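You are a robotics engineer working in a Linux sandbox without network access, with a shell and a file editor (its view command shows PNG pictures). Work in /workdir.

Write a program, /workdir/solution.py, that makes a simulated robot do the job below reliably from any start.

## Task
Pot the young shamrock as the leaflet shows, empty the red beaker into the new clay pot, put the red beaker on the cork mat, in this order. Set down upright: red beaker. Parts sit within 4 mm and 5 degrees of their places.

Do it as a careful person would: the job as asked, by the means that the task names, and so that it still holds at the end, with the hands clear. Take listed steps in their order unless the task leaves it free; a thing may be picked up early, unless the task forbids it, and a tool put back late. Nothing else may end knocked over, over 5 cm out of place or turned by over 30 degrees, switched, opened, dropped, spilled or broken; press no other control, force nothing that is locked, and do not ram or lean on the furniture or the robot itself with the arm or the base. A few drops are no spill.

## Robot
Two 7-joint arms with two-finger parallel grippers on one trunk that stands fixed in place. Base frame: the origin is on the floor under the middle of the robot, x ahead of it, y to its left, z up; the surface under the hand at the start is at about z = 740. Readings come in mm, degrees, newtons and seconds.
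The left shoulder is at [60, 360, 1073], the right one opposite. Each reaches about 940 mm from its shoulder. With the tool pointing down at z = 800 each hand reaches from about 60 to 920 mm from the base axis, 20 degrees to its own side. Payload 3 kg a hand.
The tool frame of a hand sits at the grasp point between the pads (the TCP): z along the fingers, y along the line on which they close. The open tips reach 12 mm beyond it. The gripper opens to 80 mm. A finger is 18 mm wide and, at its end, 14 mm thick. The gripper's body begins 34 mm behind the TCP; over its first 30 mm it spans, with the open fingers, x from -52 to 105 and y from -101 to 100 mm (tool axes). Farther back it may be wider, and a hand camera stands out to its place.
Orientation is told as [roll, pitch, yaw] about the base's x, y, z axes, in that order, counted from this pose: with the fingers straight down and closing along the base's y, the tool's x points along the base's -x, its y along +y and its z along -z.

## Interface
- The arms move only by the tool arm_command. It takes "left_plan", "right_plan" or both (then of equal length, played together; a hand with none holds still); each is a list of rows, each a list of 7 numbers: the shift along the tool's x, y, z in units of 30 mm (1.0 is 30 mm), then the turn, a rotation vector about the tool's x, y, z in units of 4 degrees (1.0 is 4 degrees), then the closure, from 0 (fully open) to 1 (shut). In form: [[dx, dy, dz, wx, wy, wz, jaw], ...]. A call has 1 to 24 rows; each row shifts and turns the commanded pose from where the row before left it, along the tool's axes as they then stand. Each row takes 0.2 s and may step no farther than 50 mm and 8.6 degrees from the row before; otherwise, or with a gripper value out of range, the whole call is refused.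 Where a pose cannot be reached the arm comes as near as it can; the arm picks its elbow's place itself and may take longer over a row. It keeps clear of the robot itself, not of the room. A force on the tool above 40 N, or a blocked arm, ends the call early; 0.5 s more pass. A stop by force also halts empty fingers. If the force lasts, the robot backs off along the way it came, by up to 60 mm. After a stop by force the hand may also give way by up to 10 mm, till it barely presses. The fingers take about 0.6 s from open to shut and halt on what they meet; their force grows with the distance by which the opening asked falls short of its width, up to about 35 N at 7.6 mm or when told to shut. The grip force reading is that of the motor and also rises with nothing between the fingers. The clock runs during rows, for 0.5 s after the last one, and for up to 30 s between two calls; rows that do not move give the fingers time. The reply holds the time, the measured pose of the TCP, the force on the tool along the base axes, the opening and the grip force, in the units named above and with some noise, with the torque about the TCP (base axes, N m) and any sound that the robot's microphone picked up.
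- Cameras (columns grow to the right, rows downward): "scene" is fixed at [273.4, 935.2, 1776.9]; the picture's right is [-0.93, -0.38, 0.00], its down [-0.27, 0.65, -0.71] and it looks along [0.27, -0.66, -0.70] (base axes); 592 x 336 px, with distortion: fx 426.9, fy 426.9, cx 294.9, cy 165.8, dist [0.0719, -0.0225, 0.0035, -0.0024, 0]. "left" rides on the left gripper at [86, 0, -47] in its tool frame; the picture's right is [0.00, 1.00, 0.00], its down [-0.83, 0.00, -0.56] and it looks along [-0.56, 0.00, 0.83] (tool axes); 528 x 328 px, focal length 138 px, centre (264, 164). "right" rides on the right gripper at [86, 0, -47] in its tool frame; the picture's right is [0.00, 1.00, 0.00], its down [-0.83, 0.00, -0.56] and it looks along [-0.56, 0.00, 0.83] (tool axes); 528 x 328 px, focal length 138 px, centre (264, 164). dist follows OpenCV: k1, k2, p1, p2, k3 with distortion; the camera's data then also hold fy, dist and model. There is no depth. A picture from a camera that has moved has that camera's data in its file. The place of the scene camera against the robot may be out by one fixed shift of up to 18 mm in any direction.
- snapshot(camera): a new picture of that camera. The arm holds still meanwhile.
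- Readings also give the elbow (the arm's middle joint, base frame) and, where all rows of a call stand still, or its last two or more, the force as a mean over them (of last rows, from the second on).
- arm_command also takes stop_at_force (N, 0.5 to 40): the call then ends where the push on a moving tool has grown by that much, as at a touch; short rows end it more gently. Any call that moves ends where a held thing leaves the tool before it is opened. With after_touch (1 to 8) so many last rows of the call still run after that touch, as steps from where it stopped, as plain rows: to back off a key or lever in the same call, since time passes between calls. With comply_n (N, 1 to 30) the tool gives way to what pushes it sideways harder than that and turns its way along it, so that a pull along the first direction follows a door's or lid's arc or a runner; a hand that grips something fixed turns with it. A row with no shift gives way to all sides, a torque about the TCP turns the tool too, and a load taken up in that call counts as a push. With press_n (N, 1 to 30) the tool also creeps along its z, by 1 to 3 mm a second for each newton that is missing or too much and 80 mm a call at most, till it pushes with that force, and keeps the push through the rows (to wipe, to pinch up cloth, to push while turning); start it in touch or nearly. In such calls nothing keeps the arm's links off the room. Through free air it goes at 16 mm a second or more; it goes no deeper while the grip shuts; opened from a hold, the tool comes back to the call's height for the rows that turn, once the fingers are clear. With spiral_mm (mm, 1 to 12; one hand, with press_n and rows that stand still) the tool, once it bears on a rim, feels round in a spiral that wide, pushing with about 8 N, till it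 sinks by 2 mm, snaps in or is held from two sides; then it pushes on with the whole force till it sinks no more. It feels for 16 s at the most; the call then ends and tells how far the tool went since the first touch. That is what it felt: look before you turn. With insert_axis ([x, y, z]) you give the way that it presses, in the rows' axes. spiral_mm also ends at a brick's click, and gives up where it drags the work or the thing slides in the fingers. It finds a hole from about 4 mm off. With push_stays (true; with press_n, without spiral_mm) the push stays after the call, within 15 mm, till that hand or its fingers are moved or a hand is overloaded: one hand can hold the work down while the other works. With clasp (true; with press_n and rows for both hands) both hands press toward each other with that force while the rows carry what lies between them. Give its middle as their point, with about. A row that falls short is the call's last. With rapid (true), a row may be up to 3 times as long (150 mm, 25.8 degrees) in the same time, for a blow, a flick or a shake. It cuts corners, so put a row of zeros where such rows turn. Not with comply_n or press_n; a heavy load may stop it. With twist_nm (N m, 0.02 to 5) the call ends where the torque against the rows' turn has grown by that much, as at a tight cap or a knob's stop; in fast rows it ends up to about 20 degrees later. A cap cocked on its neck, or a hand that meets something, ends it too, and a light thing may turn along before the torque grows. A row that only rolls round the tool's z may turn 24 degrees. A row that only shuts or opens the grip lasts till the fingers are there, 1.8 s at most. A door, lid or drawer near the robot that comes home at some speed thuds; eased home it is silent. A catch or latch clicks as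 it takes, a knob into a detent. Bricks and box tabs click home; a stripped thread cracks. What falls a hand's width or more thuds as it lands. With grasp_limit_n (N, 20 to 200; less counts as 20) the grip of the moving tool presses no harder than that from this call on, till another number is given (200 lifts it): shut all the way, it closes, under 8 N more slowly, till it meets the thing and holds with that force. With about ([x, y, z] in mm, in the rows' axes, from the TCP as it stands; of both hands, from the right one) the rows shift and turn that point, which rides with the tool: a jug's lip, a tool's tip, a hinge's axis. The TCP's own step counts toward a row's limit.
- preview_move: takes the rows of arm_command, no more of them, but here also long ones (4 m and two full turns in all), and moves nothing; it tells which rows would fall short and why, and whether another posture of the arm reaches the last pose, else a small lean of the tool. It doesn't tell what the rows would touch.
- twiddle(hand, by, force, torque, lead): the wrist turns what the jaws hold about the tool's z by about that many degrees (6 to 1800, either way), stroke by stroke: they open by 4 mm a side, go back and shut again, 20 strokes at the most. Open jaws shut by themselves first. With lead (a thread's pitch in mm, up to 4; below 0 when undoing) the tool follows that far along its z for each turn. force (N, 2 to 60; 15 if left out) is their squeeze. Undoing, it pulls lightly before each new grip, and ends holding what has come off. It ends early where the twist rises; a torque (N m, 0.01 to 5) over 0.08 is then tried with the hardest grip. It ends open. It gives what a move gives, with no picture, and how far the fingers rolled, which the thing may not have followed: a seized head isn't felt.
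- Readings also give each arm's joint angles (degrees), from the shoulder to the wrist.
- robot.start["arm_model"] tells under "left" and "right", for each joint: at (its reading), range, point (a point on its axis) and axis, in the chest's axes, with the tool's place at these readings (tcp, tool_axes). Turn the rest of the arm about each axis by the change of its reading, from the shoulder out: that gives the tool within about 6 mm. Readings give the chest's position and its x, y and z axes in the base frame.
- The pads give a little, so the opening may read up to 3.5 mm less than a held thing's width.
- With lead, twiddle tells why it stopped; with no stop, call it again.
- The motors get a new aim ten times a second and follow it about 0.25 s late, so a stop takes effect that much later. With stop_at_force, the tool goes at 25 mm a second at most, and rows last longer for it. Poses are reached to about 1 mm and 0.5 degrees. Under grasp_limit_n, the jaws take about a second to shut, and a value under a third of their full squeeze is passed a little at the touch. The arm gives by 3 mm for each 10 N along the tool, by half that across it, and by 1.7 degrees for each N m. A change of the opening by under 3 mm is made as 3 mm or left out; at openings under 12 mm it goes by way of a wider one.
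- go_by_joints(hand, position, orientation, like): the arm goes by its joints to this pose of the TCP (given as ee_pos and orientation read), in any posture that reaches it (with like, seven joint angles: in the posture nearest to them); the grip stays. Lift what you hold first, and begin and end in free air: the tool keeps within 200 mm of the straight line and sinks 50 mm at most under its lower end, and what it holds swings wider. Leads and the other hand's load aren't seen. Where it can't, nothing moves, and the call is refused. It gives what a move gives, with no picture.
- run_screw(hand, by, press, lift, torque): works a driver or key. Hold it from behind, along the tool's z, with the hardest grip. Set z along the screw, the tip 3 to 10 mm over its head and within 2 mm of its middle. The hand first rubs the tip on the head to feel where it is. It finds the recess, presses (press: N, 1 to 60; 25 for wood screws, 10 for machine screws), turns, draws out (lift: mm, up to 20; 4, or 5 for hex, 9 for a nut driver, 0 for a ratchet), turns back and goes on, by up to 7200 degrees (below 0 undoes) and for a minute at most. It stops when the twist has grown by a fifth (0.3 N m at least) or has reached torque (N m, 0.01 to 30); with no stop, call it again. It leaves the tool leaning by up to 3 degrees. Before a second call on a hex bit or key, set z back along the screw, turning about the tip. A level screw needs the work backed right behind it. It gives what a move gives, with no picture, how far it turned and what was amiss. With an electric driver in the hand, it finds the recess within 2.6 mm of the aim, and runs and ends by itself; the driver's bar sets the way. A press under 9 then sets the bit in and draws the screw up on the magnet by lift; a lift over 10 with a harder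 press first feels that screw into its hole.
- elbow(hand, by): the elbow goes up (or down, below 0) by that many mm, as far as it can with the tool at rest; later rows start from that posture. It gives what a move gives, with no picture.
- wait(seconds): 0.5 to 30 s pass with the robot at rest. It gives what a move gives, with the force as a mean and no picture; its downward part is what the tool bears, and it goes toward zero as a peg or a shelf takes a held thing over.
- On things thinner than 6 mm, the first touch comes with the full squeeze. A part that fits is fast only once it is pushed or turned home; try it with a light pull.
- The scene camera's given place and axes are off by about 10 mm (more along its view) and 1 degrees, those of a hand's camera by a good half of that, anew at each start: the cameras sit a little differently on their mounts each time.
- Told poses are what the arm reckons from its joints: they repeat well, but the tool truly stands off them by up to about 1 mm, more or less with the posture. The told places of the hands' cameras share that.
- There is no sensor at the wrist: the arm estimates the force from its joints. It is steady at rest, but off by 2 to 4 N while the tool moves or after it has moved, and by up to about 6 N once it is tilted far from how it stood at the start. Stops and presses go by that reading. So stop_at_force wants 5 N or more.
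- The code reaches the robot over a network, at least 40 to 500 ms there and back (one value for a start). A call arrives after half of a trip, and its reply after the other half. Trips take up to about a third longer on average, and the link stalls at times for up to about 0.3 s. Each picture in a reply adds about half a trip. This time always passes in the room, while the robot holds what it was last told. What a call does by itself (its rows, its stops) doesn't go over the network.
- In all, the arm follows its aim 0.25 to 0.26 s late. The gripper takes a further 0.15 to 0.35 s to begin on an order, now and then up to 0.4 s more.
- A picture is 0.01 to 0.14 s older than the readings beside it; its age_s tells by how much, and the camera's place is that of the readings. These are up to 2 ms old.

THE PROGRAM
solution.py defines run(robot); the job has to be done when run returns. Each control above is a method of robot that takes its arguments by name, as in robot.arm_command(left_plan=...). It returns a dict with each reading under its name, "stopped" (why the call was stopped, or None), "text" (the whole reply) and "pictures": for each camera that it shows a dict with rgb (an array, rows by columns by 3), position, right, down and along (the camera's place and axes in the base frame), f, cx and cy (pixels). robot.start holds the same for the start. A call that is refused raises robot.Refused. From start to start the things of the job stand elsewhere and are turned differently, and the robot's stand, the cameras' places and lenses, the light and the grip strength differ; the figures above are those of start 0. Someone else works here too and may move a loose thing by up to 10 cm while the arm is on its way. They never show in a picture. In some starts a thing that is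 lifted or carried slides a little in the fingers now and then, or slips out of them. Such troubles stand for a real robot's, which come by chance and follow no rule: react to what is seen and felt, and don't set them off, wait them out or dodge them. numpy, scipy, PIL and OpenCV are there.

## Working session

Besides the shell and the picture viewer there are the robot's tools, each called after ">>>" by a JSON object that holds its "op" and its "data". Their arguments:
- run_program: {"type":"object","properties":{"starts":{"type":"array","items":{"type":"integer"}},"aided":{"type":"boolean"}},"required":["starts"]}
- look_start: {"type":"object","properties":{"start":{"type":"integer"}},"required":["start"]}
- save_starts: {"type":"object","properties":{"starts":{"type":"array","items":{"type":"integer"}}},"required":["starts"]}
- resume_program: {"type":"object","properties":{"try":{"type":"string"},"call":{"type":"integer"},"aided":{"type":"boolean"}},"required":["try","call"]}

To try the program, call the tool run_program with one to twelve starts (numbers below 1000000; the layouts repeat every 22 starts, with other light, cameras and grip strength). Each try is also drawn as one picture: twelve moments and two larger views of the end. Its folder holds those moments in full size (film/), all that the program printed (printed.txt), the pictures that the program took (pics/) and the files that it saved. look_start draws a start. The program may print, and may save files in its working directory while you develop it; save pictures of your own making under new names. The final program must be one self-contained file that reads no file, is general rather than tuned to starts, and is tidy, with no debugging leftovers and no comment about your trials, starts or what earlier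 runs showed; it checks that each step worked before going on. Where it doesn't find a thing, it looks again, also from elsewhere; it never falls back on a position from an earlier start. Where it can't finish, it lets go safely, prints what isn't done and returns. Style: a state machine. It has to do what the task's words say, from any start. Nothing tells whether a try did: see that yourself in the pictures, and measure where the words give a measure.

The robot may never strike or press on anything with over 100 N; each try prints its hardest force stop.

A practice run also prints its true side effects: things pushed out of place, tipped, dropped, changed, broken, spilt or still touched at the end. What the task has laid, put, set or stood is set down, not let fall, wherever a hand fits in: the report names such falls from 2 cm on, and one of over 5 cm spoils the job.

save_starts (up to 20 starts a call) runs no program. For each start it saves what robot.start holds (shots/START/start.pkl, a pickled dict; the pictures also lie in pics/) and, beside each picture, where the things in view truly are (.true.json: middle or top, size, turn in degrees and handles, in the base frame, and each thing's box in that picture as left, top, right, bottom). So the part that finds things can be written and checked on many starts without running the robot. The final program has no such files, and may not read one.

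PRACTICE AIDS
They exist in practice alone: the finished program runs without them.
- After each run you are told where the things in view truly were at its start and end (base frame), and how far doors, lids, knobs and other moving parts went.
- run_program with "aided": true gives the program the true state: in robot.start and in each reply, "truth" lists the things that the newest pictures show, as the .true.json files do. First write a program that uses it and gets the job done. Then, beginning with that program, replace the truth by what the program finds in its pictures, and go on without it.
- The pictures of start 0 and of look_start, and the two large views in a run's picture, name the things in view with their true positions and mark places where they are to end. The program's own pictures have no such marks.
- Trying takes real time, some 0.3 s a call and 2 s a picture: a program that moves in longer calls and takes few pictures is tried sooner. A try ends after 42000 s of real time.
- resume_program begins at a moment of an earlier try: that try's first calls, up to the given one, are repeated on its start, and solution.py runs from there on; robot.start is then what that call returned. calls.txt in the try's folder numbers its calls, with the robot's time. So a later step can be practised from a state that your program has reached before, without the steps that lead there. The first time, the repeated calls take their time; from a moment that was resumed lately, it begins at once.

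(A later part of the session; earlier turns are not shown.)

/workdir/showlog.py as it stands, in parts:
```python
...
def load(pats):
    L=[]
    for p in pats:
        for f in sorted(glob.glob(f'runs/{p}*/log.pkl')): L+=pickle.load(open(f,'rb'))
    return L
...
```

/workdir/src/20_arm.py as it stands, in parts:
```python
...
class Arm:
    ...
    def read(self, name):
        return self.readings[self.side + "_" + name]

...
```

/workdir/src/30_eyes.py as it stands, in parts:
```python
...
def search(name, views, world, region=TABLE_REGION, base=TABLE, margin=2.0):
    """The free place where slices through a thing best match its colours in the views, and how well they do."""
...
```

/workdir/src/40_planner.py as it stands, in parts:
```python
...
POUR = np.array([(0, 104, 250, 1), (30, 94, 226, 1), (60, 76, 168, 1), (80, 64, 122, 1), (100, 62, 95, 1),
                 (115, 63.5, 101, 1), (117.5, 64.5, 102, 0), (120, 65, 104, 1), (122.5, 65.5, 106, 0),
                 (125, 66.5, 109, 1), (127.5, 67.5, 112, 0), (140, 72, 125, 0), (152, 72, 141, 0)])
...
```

```bash
cd /workdir; ls runs/174_start1060/pics/*.png | xargs -n1 basename | tr '\n' ' '; cat /tmp/sheet.py; sed -n 150,208p runs/174_start1060/calls.txt | tr '\n' ';'
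```

```text
000_left.png 000_right.png 000_scene.png 005_left.png 007_left.png 010_left.png 012_left.png 015_left.png 020_right.png 022_right.png 025_right.png 027_right.png 030_right.png 033_right.png 039_left.png 041_left.png 043_left.png 048_left.png 051_left.png 053_left.png 061_left.png 063_left.png 065_left.png 068_left.png 072_left.png 075_left.png 082_left.png 085_left.png 088_left.png 090_left.png 093_left.png 095_left.png 097_left.png 100_left.png 102_left.png 104_left.png 109_left.png 111_left.png 113_left.png 125_left.png 131_left.png 133_left.png 136_left.png 140_left.png 142_left.png 145_left.png 156_left.png 161_right.png 163_right.png 165_right.png 167_right.png 171_right.png 174_right.png 185_right.png 189_left.png 192_left.png 194_left.png 198_left.png 200_left.png 209_left.png 214_right.png 216_right.png 218_right.png 220_right.png 222_right.png 224_right.png 226_right.png 228_right.png 233_right.png 235_right.png 239_right.png 241_right.png 243_right.png 245_right.png 247_right.png 249_right.png 252_right.png 254_right.png 258_right.png 263_right.png 266_right.png 269_right.png 271_right.png 273_right.png 275_right.png 277_right.png 279_right.png 281_right.png 283_right.png 286_right.png 288_right.png 290_right.png 292_right.png 294_right.png 296_right.png 298_right.png 300_right.png 303_right.png 308_right.png 310_right.png 324_right.png 326_right.png import sys,glob
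from PIL import Image, ImageDraw
import numpy as np
cols=4; sc=.75; ims=[]
for a in sys.argv[1:]:
    if a.startswith('cols='): cols=int(a[5:])
    elif a.startswith('s='): sc=float(a[2:])
    elif '_start' in a: run=a
    else:
        F=sorted(glob.glob('/workdir/runs/%s/pics/*.png'%run))
        f=F[int(a)] if a[0]=='-' else [f for f in F if f.split('/')[-1].startswith('%03d'%int(a))][0]
        im=Image.open(f).convert('RGB').rotate(180); im=Image.fromarray((255*(np.array(im)/255)**.7).astype(np.uint8)).resize((int(528*sc),int(328*sc)),Image.LANCZOS)
        ImageDraw.Draw(im).text((3,3),run[-4:]+' '+f.split('/')[-1][:5],fill=(0,0,255)); ims.append(im)
w,h=ims[0].size; W=Image.new('RGB',(cols*w,h*((len(ims)+cols-1)//cols)))
for k,im in enumerate(ims): W.paste(im,(k%cols*w,k//cols*h))
W.save('/workdir/tmp/a.png')
150 270.0 s arm_command;151 272.1 s arm_command;152 273.6 s arm_command;153 278.4 s go_by_joints;154 279.4 s arm_command;155 283.0 s arm_command;156 283.1 s snapshot;157 285.0 s arm_command;158 287.7 s go_by_joints;159 292.7 s arm_command;160 292.8 s snapshot;161 294.5 s arm_command;162 294.6 s snapshot;163 297.1 s arm_command;164 297.2 s snapshot;165 298.3 s arm_command;166 300.0 s arm_command;167 301.6 s arm_command;168 301.7 s snapshot;169 304.4 s arm_command;170 304.5 s snapshot;171 305.7 s arm_command;172 307.6 s arm_command;173 309.9 s arm_command;174 311.4 s arm_command;175 312.6 s arm_command;176 314.6 s arm_command;177 316.2 s arm_command;178 316.3 s snapshot;179 323.4 s arm_command;180 326.8 s go_by_joints;181 331.2 s arm_command;182 331.3 s snapshot;183 333.2 s arm_command;184 333.3 s snapshot;185 335.2 s arm_command;186 335.3 s snapshot;187 337.2 s arm_command;188 337.4 s snapshot;189 339.3 s arm_command;190 339.4 s snapshot;191 341.4 s arm_command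;192 341.5 s snapshot;193 343.1 s arm_command;194 343.2 s snapshot;195 344.9 s arm_command;196 345.0 s snapshot;197 346.1 s arm_command;198 347.9 s arm_command;199 349.4 s arm_command;200 349.6 s snapshot;201 359.1 s arm_command;202 359.2 s snapshot;203 366.9 s arm_command;204 371.9 s arm_command;205 372.0 s snapshot;206 375.8 s arm_command;207 375.9 s snapshot;208 379.0 s arm_command;
```

```bash
cd /workdir; python3 /tmp/sheet.py 174_start1060 cols=3 s=1 185 226 233 249 258 269 281 300 326
```

```text
(no output)
```

View /workdir/tmp/a.png

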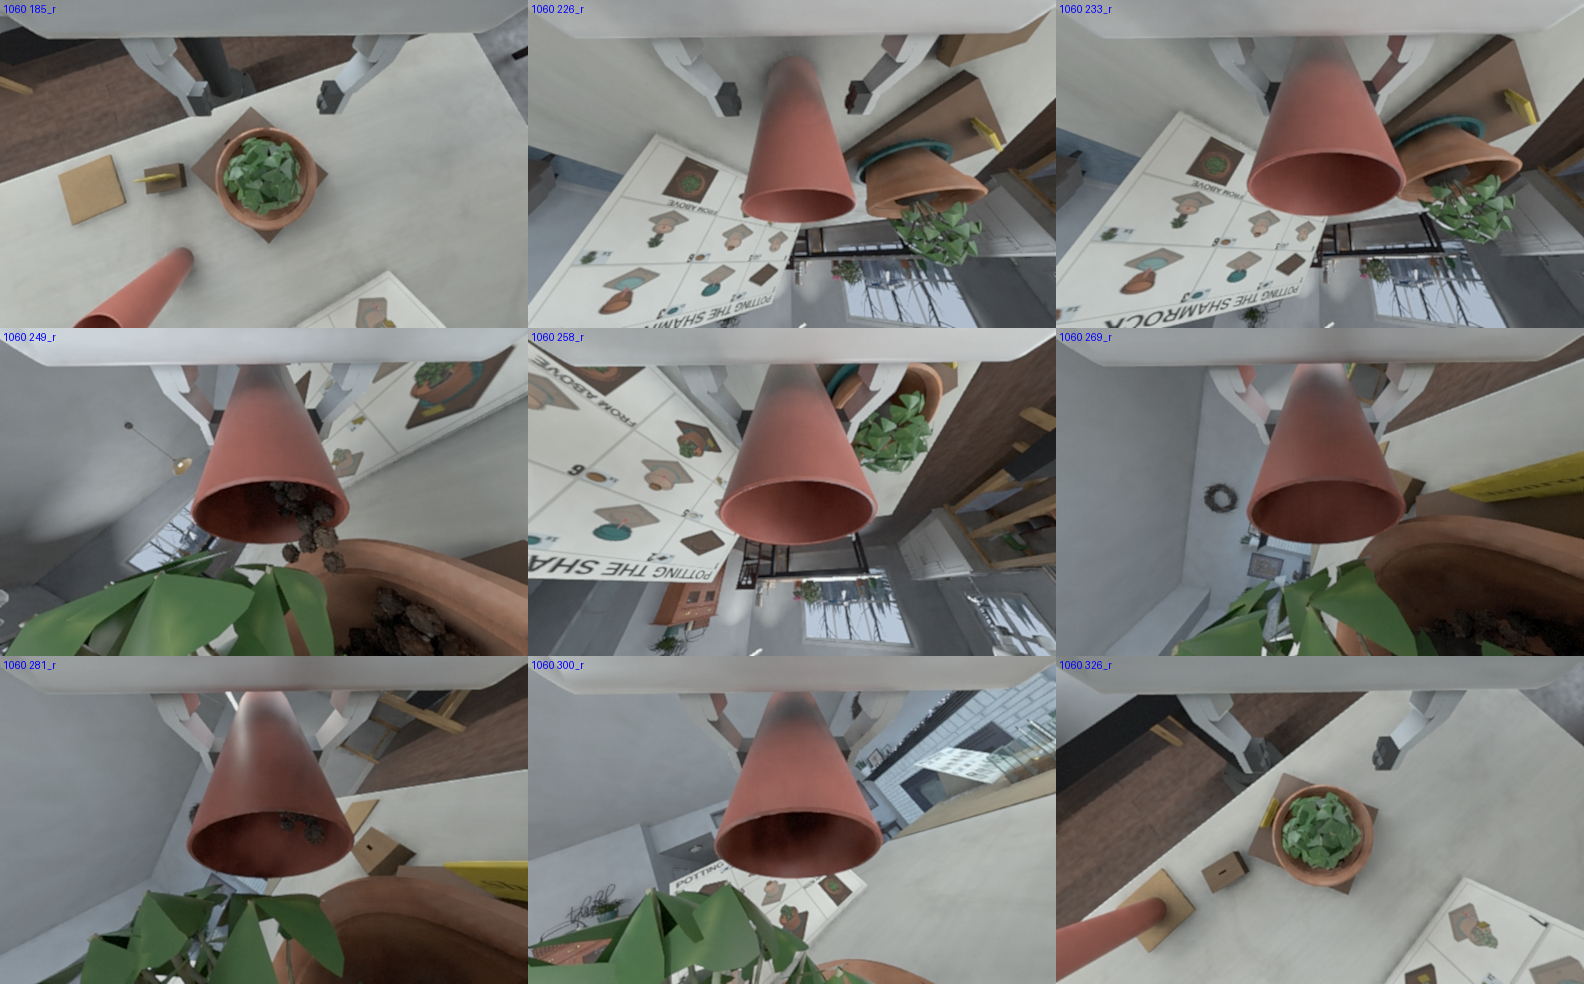

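```bash
cd /workdir; cat debug_tail.py; ls runs | sed 's/_start.*//' | uniq -c | tail -50 | tr '\n' ' '
```

```text
143: half-leg looks in pour, AIMS beaker 3.0; 139 unaided 1028-1039 = 10/12 (1028 beaker 4.5 off mat middle, 1033 plant 4.4 after beaker slid 21mm in 2nd pour)
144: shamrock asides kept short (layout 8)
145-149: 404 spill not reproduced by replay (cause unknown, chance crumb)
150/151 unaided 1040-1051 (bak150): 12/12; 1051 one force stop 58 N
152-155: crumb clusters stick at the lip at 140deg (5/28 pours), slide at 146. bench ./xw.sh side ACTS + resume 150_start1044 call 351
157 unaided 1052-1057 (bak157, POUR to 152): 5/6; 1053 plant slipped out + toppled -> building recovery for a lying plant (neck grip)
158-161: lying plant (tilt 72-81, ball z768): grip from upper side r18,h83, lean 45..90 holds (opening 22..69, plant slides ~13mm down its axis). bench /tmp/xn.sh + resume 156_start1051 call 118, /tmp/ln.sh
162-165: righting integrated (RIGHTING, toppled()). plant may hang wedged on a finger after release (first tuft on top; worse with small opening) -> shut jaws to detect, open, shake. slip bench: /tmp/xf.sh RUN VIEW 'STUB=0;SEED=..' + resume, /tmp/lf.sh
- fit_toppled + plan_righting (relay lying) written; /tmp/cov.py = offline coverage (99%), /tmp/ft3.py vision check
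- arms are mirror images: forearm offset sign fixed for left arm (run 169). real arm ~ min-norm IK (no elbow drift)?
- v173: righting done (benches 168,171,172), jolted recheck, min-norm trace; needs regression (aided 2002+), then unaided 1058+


import pickle as _pk, traceback as _tb, time as _time
def tilt_of(pose): return np.degrees(np.arccos(np.clip(pose[2, 2], -1.0, 1.0)))
_NAMES={'wooden pot stand':'stand','yellow name label':'label','glazed saucer':'saucer','new clay pot':'pot','drainage disc':'drainage disc','coir disc':'coir disc','young shamrock':'shamrock','red beaker':'beaker','cork mat':'mat','little label block':'block','leaflet':'leaflet'}
class _Spy:
    def __init__(s,r):
        s.r=r; s.start=r.start; s.Refused=r.Refused; s.T={}; s.U={}; s.t=0; s.job=None; s.f=open('log.txt','w'); s.n=0; s.views=0; s.take(r.start,'start',{})
    def log(s,*a): print('%5.1f #%d'%(s.t,s.n),*a,file=s.f,flush=True)
    def take(s,rep,what,kw):
        s.t=rep.get('time_s',s.t); j=s.job
        if rep.get('stopped'): s.log('   STOP',what,str(rep['stopped'])[:90])
        txt=rep.get('text','')
        for line in txt.split('\n'):
            if any(w in line.lower() for w in ('sound','heard','short','spiral','felt')): s.log('   TEXT',line[:5],line[line.find('can:')+4:][:110] if 'can:' in line else line[:160],np.round(rep.get(j.arm.side+'_joint angles',0)) if j and j.arm else '')
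        s.raw=rep.get('truth') or getattr(s,'raw',[])
        for t in rep.get('truth') or []:
            k=_NAMES.get(t['name'])
            if 'tuft' in t['name']: s.U[t['name'][:3]]=t
            if not k or 'centre' not in t: continue
            o=s.T.get(k); s.T[k]=t
            if o and j and not (j.name==k and j.arm and j.arm.closure==1):
                d=np.subtract(t['centre'],o['centre'])
                if np.linalg.norm(d[:2])>2.5: s.log('   MOVED',k,o['centre'],d,'yaw',t['yaw']-o['yaw'],'tilt',t['tilt'],what,'tcp',np.round(place_of(j.arm.pose)-o['centre']) if j.arm else '', '->',np.round(np.subtract(rep.get(j.arm.side+'_ee_pos',(0,0,0)),o['centre'])) if j.arm else '')
    def __getattr__(s,n):
        f=getattr(s.r,n)
        def g(**k):
            s.n+=1
            try: rep=f(**k)
            except s.Refused as e: s.log('   REFUSED',n,str(e)[:150]); raise
            s.take(rep,n,k); return rep
        return g
    def err(s,k,P):
        t=s.T.get(k)
        if not t or P is None: return '?'
        h={'shamrock':23,'leaflet':0}.get(k,SHAPES[k].height/2); d=apply(P,UP[None]*h)[0]-t['centre']
        per={'stand':360,'mat':90,'label':360,'shamrock':360}.get(k)
        return 'e(%.1f,%.1f,%.1f'%tuple(d)+(' y%.0f'%((yaw_of(P)-t['yaw']+per/2)%per-per/2) if per else '')+(' t%.0f/%d'%(tilt_of(P),t['tilt']) if t['tilt'] or tilt_of(P)>.5 else '')+')'
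    def miss(s,k):
        if k not in s.T or 'stand' not in s.T: return ''
        b=s.T['mat' if k=='beaker' else 'stand']; t=s.T[k]; P=upright(*b['centre'][:2],740,b['yaw'])@SEATS.get(k,np.eye(4))
        return 'TRUEMISS (%.1f,%.1f) z%d tilt%d'%(*((t['centre']-place_of(P))@P[:3,:3])[:2],t['foot_top_z'][0],t['tilt'])
def run(robot):
    S=_Spy(robot); job=S.job=Job(S); G=globals(); last={}
    def wrapf(n):
        f=G[n]
        def g(*a,**k):
            r=f(*a,**k); last[n]=r; return r
        G[n]=g
    for n in ('fit','fit_foliage','search','measure','fit_holes','fit_brim','fit_fallen','fit_toppled'): wrapf(n)
    def F(k,w='measure'):
        r=last.get('fit',{}).get(k) if w=='fit' else last.get(w); return 's%.2f/%d %s'%(r.support,r.count,S.err(k,r.pose)) if r else ''
    def wrap(n,after):
        f=getattr(job,n)
        def g(*a,**k):
            t0=_time.process_time(); r=f(*a,**k); m=after(r,*a)
            if m is not None: S.log(n,m,'(%.0fs cpu)'%(_time.process_time()-t0) if n=='choose' else '')
            return r
        g.__name__=n; setattr(job,n,g)
    def looked(v,arm):
        S.views+=1
        if SAVE: _pk.dump(dict(rgb=v.rgb.astype(np.uint8),told=v.told,f=v.focal,c=v.centre,tool=v.tool,opening=v.opening,joints=arm.joints,load=dict(v.load),mount=v.camera.mount,white=v.camera.white,side=arm.side,world=dict(job.world),truth=dict(S.T),raw=S.raw),open('v%03d.pkl'%S.views,'wb'))
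    wrap('look',looked)
    nm=lambda r:getattr(r,'__name__',r)
    wrap('survey',lambda r:' '.join(k[:4]+S.err(k,p) for k,p in job.world.items() if k!='leaflet')+' mounts %s'%[np.round(place_of(c.mount),1).tolist() for c in job.cameras.values()])
    wrap('choose',lambda r:'== %s: PRESS'%job.todo[0] if nm(r)=='press' else '== NO TRANSFER' if not job.transfer else r and '== %s: %s %s grip%d cost%.0f %s'%(job.todo[0],job.name,job.arm.side,[np.allclose(g.tool,job.transfer.grip) for g in handling_of(job.name,job.world).grips].index(True)+100*toppled(job.name,job.world),job.transfer.cost,'' if job.asides is None else 'ASIDE %s'%np.round(place_of(job.asides[0,0]))))
    wrap('dump',lambda r:'DUMPED -> %s %s'%(nm(r),[(S.T[k]['centre'],S.T[k]['tilt']) for k in DISCS]+[np.round(place_of(job.delivery.goal[0]))]))
    wrap('inspect',lambda r,k,*a:'v%d INSPECT %s %s %s'%(S.views,k,bool(r),F(k,'fit_toppled' if k=='shamrock' else 'fit_fallen')))
    for n in ('approach','carry','divert','pour','recover'): wrap(n,lambda r:'-> '+nm(r) if nm(r) in('recover','divert','choose') else None)
    def slid():
        t=S.T.get(job.name); n=inverse(job.transfer.grip); h={'shamrock':23}.get(job.name,SHAPES[job.name].height/2)
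        return np.round(apply(inverse(job.arm.pose),np.array([t['centre']]))[0]-apply(n,UP[None]*h)[0],1) if t else ''
    wrap('grasp',lambda r:'open %.1f -> %s intool %s'%(job.arm.opening,nm(r),slid()))
    wrap('set_down',lambda r:'-> %s goal z%.0f %s'%(nm(r),job.delivery.goal[0,2,3],S.miss(job.name)))
    jd=job.judge
    def judge():
        k=job.todo[0]
        if k!='soil' and job.miss()<20:
            B=job.world['stand']; S.log('SEEN',k,'%.1f'%job.miss(),'seen (%.1f,%.1f)'%tuple((place_of(job.world[k]-B@SEATS[k])@B[:3,:3])[:2]) if k in SEATS else '',S.miss(k),'yaw %.0f'%yaw_of(B))
        return jd()
    job.judge=judge
    wrap('confirm',lambda r,k,v:'v%d %s %s %s'%(S.views,k,r,F(k))) 
    wrap('weigh_up',lambda r,v:'v%d %s o%.1f prior%s %s'%(S.views,r,v.opening,S.err(job.name,v.load[job.name]),F(job.name,'fit_brim' if job.name=='beaker' else 'measure')))
    wrap('examine',lambda r,k,*a:'v%d %s %s '%(S.views,k,bool(r))+('%.2f %s'%(last['fit_foliage'].support,S.err(k,last['fit_foliage'].pose)) if k=='shamrock' and 'fit_foliage' in last else F(k)))
    wrap('find',lambda r,k,*a:None if r and job.ground is None else 'v%d %s %s %.2f %s'%(S.views,k,r,last.get('search',(0,0))[1],F(k,'fit_holes' if k[0]=='d' else 'fit')))
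    wrap('seek',lambda r,k:'v%d %s %s %s'%(S.views,k,bool(r),S.err(k,job.world.get(k))))
    wrap('watch',lambda r,v:'v%d doubted %s'%(S.views,job.doubted) if job.doubted else None)
    ffs=job.feel_for_slot
    def feel(tool):
        n=S.n; r=ffs(tool); S.log('DABS',(S.n-n+1)//3,None if r is None else np.round(place_of(r-tool)@job.delivery.goal[0,:3,:3],1)[:2],'tilt',S.T['label']['tilt']); return r
    job.feel_for_slot=feel
    wrap('travel',lambda r,*a:None if r else 'FAILED')
    pour=job.pour
    def poured():
        G_=pourings(job.world); k_=np.abs(G_-job.delivery.goal)[:,:,:2].sum(axis=(1,2,3)).argmin(); R=apply(job.delivery.goal[-1],ring(29,140)); az=bearing(R[R[:,2].argmin()]-place_of(job.world['pot'])); S.log('POUR',POURS[k_],'az %.0f plant-rel %.0f'%(az,(az-S.T['shamrock']['yaw'])%360),S.err('pot',job.world['pot']),S.err('beaker',job.arm.pose@job.held),S.miss('shamrock')); r=pour(); S.log('POURED',S.miss('shamrock'),S.miss('coir disc'),S.miss('pot')); return r
    job.pour=poured
    nud=job.nudge
    def nudged():
        k=job.todo[0]; a=S.miss(k); g=job.delivery.goal; w=job.miss(); r=nud(); S.log('NUDGE',k,a,'>',S.miss(k),'way %.1f az %.0f'%(w+1,bearing(place_of(g[1]-g[0]))-S.T['stand']['yaw']),nm(r),S.miss('pot')); return r
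    job.nudge=nudged
    rel=job.release
    def release():
        k=job.name
        if not job.holding() or not job.delivery: return rel()
        cen=lambda:np.array(S.T[k]['centre'],float)
        g=place_of(job.delivery.goal[0])+UP*{'shamrock':23}.get(k,SHAPES[k].height/2); a=cen(); t=S.T[k]['tilt']; o=job.arm.opening; P=job.arm.pose; rel(); b=cen()
        y=unit((job.delivery.goal[0] if k in DISCS else P)[:3,1]*(1,1,0))*(-1 if k in DISCS else 1); ax=np.column_stack([np.cross(UP,y),y,UP])
        S.log('REL',k[:4],'g%d'%[np.allclose(x.tool,job.transfer.grip) for x in HANDLING[k].grips+RIGHTING.grips].index(True),'o%.1f t%d'%(o,t),*np.round((a-g)@ax,1),'>',*np.round((b-g)@ax,1))
    job.release=release
    HOOK(job,S)
    try: job.run()
    except Exception: S.log(_tb.format_exc()); print(_tb.format_exc()[-300:])
    if not job.todo and AFTER:
        pot=place_of(job.world['pot'])
        for d in ((0,0,290),(-110,-90,250),(-110,90,250)): job.look_from(pot+d,pot+UP*40)
        job.park(job.arm)
    S.log('END todo',job.todo,job.flaws,' '.join(k[:4]+' '+S.miss(k)[9:] for k in list(SEATS)+['beaker']))
SAVE=AFTER=True
def HOOK(job,S): pass
      8 125       2 126       1 127       4 128       6 129       4 130      12 131       4 132       8 133      12 134      12 135       1 136       1 137       1 138      12 139       1 140       1 141       1 142      12 143       6 144       1 145       1 146       1 147       1 148       1 149       6 150       6 151       1 152       1 153       1 154       1 155       6 156       6 157       1 158       1 159       1 160       1 161       1 162       1 163       1 164       1 165       1 166       1 167       1 168       1 169       1 170       1 171       1 172       6 173       6 174 
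```

```bash
cd /workdir; cat > /tmp/ps.py <<'E'
import re,glob,sys,numpy as np
rows=[]
for d in sorted(glob.glob('/workdir/runs/1[3-9]*_start*/log.txt')):
    n=int(d.split('/')[-2][:3])
    if n<134: continue
    L=open(d).read().split('\n'); yaw=None; az=[]; pts=[]; pot=None
    for l in L:
        m=re.search(r'SEEN .* yaw (-?\d+)',l)
        if m: yaw=float(m.group(1))
        m=re.search(r' POUR \((.*?)\) az (-?\d+) plant-rel (\d+).*TRUEMISS \((.*?),(.*?)\)',l)
        if m:
            az.append((int(m.group(2)),m.group(1).replace(' ','')))
            if not pts: pts.append((float(m.group(4)),float(m.group(5))))
        m=re.search(r'POURED TRUEMISS \((.*?),(.*?)\)',l)
        if m and az: pts.append((float(m.group(1)),float(m.group(2))))
    if len(pts)>=3 and yaw is not None:
        a=np.radians(yaw); R=np.array([[np.cos(a),-np.sin(a)],[np.sin(a),np.cos(a)]]); P=np.array(pts)@R.T
        print(d.split('/')[-2],az,'before',np.round(P[0],1),'steps',np.round(np.diff(P,axis=0),1).tolist())
E
python3 /tmp/ps.py
python3 - <<'E'
import json,glob,numpy as np
for run,pot in (('1058',(786,47)),('1059',(757,20)),('1060',(692,50)),('1061',(816,-92)),('1062',(774,-85)),('1063',(780,33))):
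    out=[]
    for f in sorted(glob.glob('/workdir/runs/174_start%s/pics/*.json'%run)):
        if 'scene' in f or 'true' in f: continue
        d=json.load(open(f)); r,dn,al=(np.array(d[k]) for k in ('right','down','along'))
        x=-0.8262*dn-0.5633*al; z=-0.5633*dn+0.8262*al; tcp=np.array(d['position'])-86*x+47*z
        if x[2]<-0.1 and abs(z[2])<0.8:
            m=tcp+70*x; dd=-np.array([0,0,1.])+x*x[2]; lip=m+29*dd/np.linalg.norm(dd)
            o=lip[:2]-pot
            if np.linalg.norm(o)<90: out.append('%d:%d/%d/%d'%(np.degrees(np.arccos(x[2])),np.degrees(np.arctan2(o[1],o[0])),np.linalg.norm(o),lip[2]-751.5))
    print(run,' '.join(out))
E
```

```text
134_start1004 [(-90, '200,-60,65'), (64, '350,60,30')] before [-0.9  0.3] steps [[0.0, 0.0], [0.0, 0.0]]
134_start1013 [(-93, '260,-60,65'), (69, '60,60,30')] before [ 0.1 -0. ] steps [[0.0, 1.0], [0.0, 0.0]]
134_start327 [(95, '50,60,65'), (-57, '260,-60,48')] before [-0.6  0. ] steps [[1.0, -0.0], [1.0, 0.1]]
134_start350 [(-83, '120,-60,65'), (70, '270,60,30')] before [-1.   0.5] steps [[0.0, 0.0], [1.0, 1.0]]
134_start371 [(96, '350,60,65'), (-56, '200,-60,48')] before [0.4 1. ] steps [[0.0, 0.0], [1.0, -0.9]]
134_start372 [(-94, '130,-60,65'), (68, '290,60,48')] before [0.  1.5] steps [[0.0, 0.0], [0.0, 0.0]]
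134_start373 [(-102, '340,-60,65'), (60, '140,60,30')] before [ 0.  -1.3] steps [[0.0, 0.0], [0.0, 0.0]]
134_start374 [(-93, '270,-60,65'), (67, '70,60,30')] before [-0.4  0.7] steps [[0.9, -0.0], [0.0, 0.0]]
134_start382 [(9, '130,-60,65'), (-130, '350,-90,65'), (9, '130,-60,65')] before [-1.  -0.5] steps [[0.0, 0.0], [0.0, 0.0], [0.0, 1.0]]
134_start426 [(11, '130,-60,65'), (-129, '350,-90,65')] before [-1.  -0.5] steps [[0.0, 0.0], [0.0, 0.0]]
136_start1024 [(-94, '270,-60,65'), (57, '60,60,48')] before [0.4 0.3] steps [[0.0, 0.9], [1.0, 0.1]]
143_start1004 [(-91, '200,-60,65'), (62, '350,60,48')] before [-0.9  0.3] steps [[0.0, 0.0], [0.0, 0.0]]
143_start1013 [(-81, '270,-60,65'), (70, '60,60,30')] before [1.1 1. ] steps [[1.0, 1.0], [0.0, 0.0]]
143_start1024 [(-82, '280,-60,65'), (50, '50,60,65')] before [-0.6  0.2] steps [[-0.0, 1.1], [0.0, -1.1]]
143_start1028 [(-93, '130,-60,65'), (60, '280,60,30')] before [-0.9  1.7] steps [[0.0, 0.0], [0.0, 0.0]]
143_start1033 [(-95, '350,-60,65'), (87, '170,60,65')] before [-1.  -0.3] steps [[0.0, 0.0], [0.0, 0.0]]
143_start344 [(91, '10,60,65'), (-81, '200,-60,30')] before [0.1 0.3] steps [[1.0, 0.0], [0.0, -1.0]]
143_start372 [(-78, '130,-60,65'), (94, '300,60,65')] before [0.1 0.5] steps [[0.0, 0.0], [-0.1, -1.0]]
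143_start382 [(17, '80,-60,65'), (-123, '300,-60,65'), (17, '80,-60,65')] before [-1.  -1.5] steps [[0.0, 0.0], [0.0, 0.0], [-1.0, 0.0]]
143_start426 [(9, '130,-60,65'), (-130, '350,-90,65')] before [-0.  -0.4] steps [[0.0, 0.0], [-1.0, -0.1]]
144_start338 [(3, '60,-90,65'), (-116, '300,-90,65')] before [-1.  -1.5] steps [[0.0, 0.0], [0.0, 0.0]]
144_start382 [(4, '60,-90,65'), (-116, '300,-90,65')] before [ 0.1 -1.4] steps [[-1.1, 0.9], [0.0, 0.0]]
144_start404 [(3, '60,-90,65'), (74, '130,60,65')] before [-1.  -0.5] steps [[0.0, 0.0], [-1.0, 0.0]]
144_start426 [(3, '60,-90,65'), (-117, '300,-90,65')] before [-2.  -0.4] steps [[0.0, 1.0], [0.0, 0.0]]
144_start448 [(6, '60,-90,65'), (-115, '300,-90,65')] before [-2.   0.6] steps [[0.0, 0.0], [0.0, 0.0]]
144_start470 [(3, '60,-90,65'), (-116, '300,-90,65')] before [-1.  -0.5] steps [[-1.0, 0.0], [0.0, 1.0]]
156_start1028 [(-94, '130,-60,65'), (58, '280,60,30')] before [-0.9 -0.3] steps [[0.0, 0.0], [0.0, 0.0]]
156_start1044 [(-95, '120,-60,65'), (68, '280,60,30')] before [-0.2  1.1] steps [[-0.0, 1.0], [0.0, 0.0]]
156_start1049 [(-93, '130,-60,65'), (59, '280,60,30')] before [-0.1  2.5] steps [[0.0, 0.0], [0.0, 0.0]]
156_start1050 [(-93, '120,-60,65'), (90, '300,90,48')] before [-0.9 -0.3] steps [[0.0, 0.0], [0.0, 1.0]]
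156_start1051 [(-91, '270,-60,65'), (70, '70,60,30')] before [0.  0.3] steps [[1.0, 1.0], [0.0, 0.0]]
156_start382 [(10, '60,-60,65'), (-130, '280,-90,65')] before [0.1 1.6] steps [[0.0, 0.0], [-1.0, -0.1]]
173_start2007 [(-96, '130,-60,65'), (68, '290,60,30')] before [-1.6  0.6] steps [[1.0, 1.0], [0.0, 0.0]]
173_start2011 [(24, '60,-60,65'), (96, '130,60,65')] before [-0.6  0. ] steps [[0.0, 0.0], [0.0, 0.0]]
173_start2018 [(-18, '210,-60,48'), (-98, '130,-60,65')] before [0.1 0.7] steps [[0.0, 0.0], [-1.0, 0.0]]
173_start2020 [(-121, '0,-90,65'), (39, '160,60,48')] before [-0.7 -1.1] steps [[0.0, 0.0], [0.0, 0.0]]
173_start2023 [(-110, '350,-90,65'), (62, '160,60,30')] before [-1.  -1.3] steps [[1.0, 0.0], [1.0, 0.0]]
1058 100:-145/62/96 107:-146/63/99 115:-146/62/102 116:-114/63/102 117:-79/62/104 118:-113/64/104 120:-147/65/105 100:113/65/96 107:114/66/99 115:113/66/102 116:98/66/103 118:84/66/102 119:99/67/103 120:113/67/105 121:98/68/106 122:84/67/107 124:99/68/108 125:113/69/110 126:98/69/112 127:84/69/113 134:84/71/120 140:84/73/126 146:84/74/134 152:84/73/142
1059 100:-165/62/95 108:-166/62/98 115:-165/63/101 116:-132/63/101 117:-99/61/102 119:-132/64/103 120:-165/66/104 99:114/68/96 106:113/68/100 114:114/68/104 116:99/69/104 116:84/69/104 118:99/69/105 119:114/69/107 120:99/70/107 122:84/70/109 122:100/71/111 124:114/71/111 125:99/71/113 127:84/72/115 133:84/73/122 139:84/76/128 145:85/75/137 151:85/75/145
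1060 100:-49/66/97 107:-49/65/100 115:-49/66/103 116:-25/65/103 117:0/64/105 119:-24/66/105 120:-50/67/106 100:-144/67/97 107:-142/68/99 115:-144/69/103 116:-111/68/104 117:-81/69/104 119:-112/68/106 120:-143/72/106 121:-110/70/109 123:-80/70/108 124:-111/72/111 124:-142/72/111 126:-112/71/115 127:-80/72/116 134:-79/73/123 140:-80/76/129 146:-80/75/137 152:-80/75/146
1061 99:-157/63/96 107:-159/64/99 114:-158/65/101 116:-125/66/103 117:-93/66/104 118:-126/66/105 120:-158/66/105 100:98/63/97 107:99/64/100 115:99/64/103 116:84/65/104 117:68/65/105 118:83/66/106 120:99/65/106 121:83/66/107 122:68/65/109 124:84/67/110 125:98/68/110 126:84/68/113 127:69/67/115 133:68/70/121 139:69/72/128 146:69/72/136 152:68/72/144
1062 100:-149/64/96 107:-149/63/100 115:-150/65/101 116:-116/64/104 117:-85/63/103 119:-117/65/104 119:-149/66/106 99:97/68/96 107:97/68/100 115:98/69/103 115:82/68/105 117:68/69/104 119:83/69/105 119:97/70/108 121:83/69/108 122:68/70/109 123:83/70/111 124:98/71/113 126:83/71/114 127:68/72/116 133:67/73/124 139:68/76/130 146:68/75/137 152:68/74/147
1063 99:-160/63/96 106:-160/64/99 114:-161/65/102 115:-129/67/102 117:-98/67/102 118:-129/68/104 119:-160/67/105 100:107/59/96 108:106/61/99 115:107/61/103 116:90/61/103 118:75/61/103 119:90/62/104 120:106/62/105 121:91/62/106 123:75/62/107 124:92/63/109 125:106/64/110 126:91/63/112 128:75/64/113 134:75/67/119 140:74/68/127 146:75/68/133 152:74/68/142
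```

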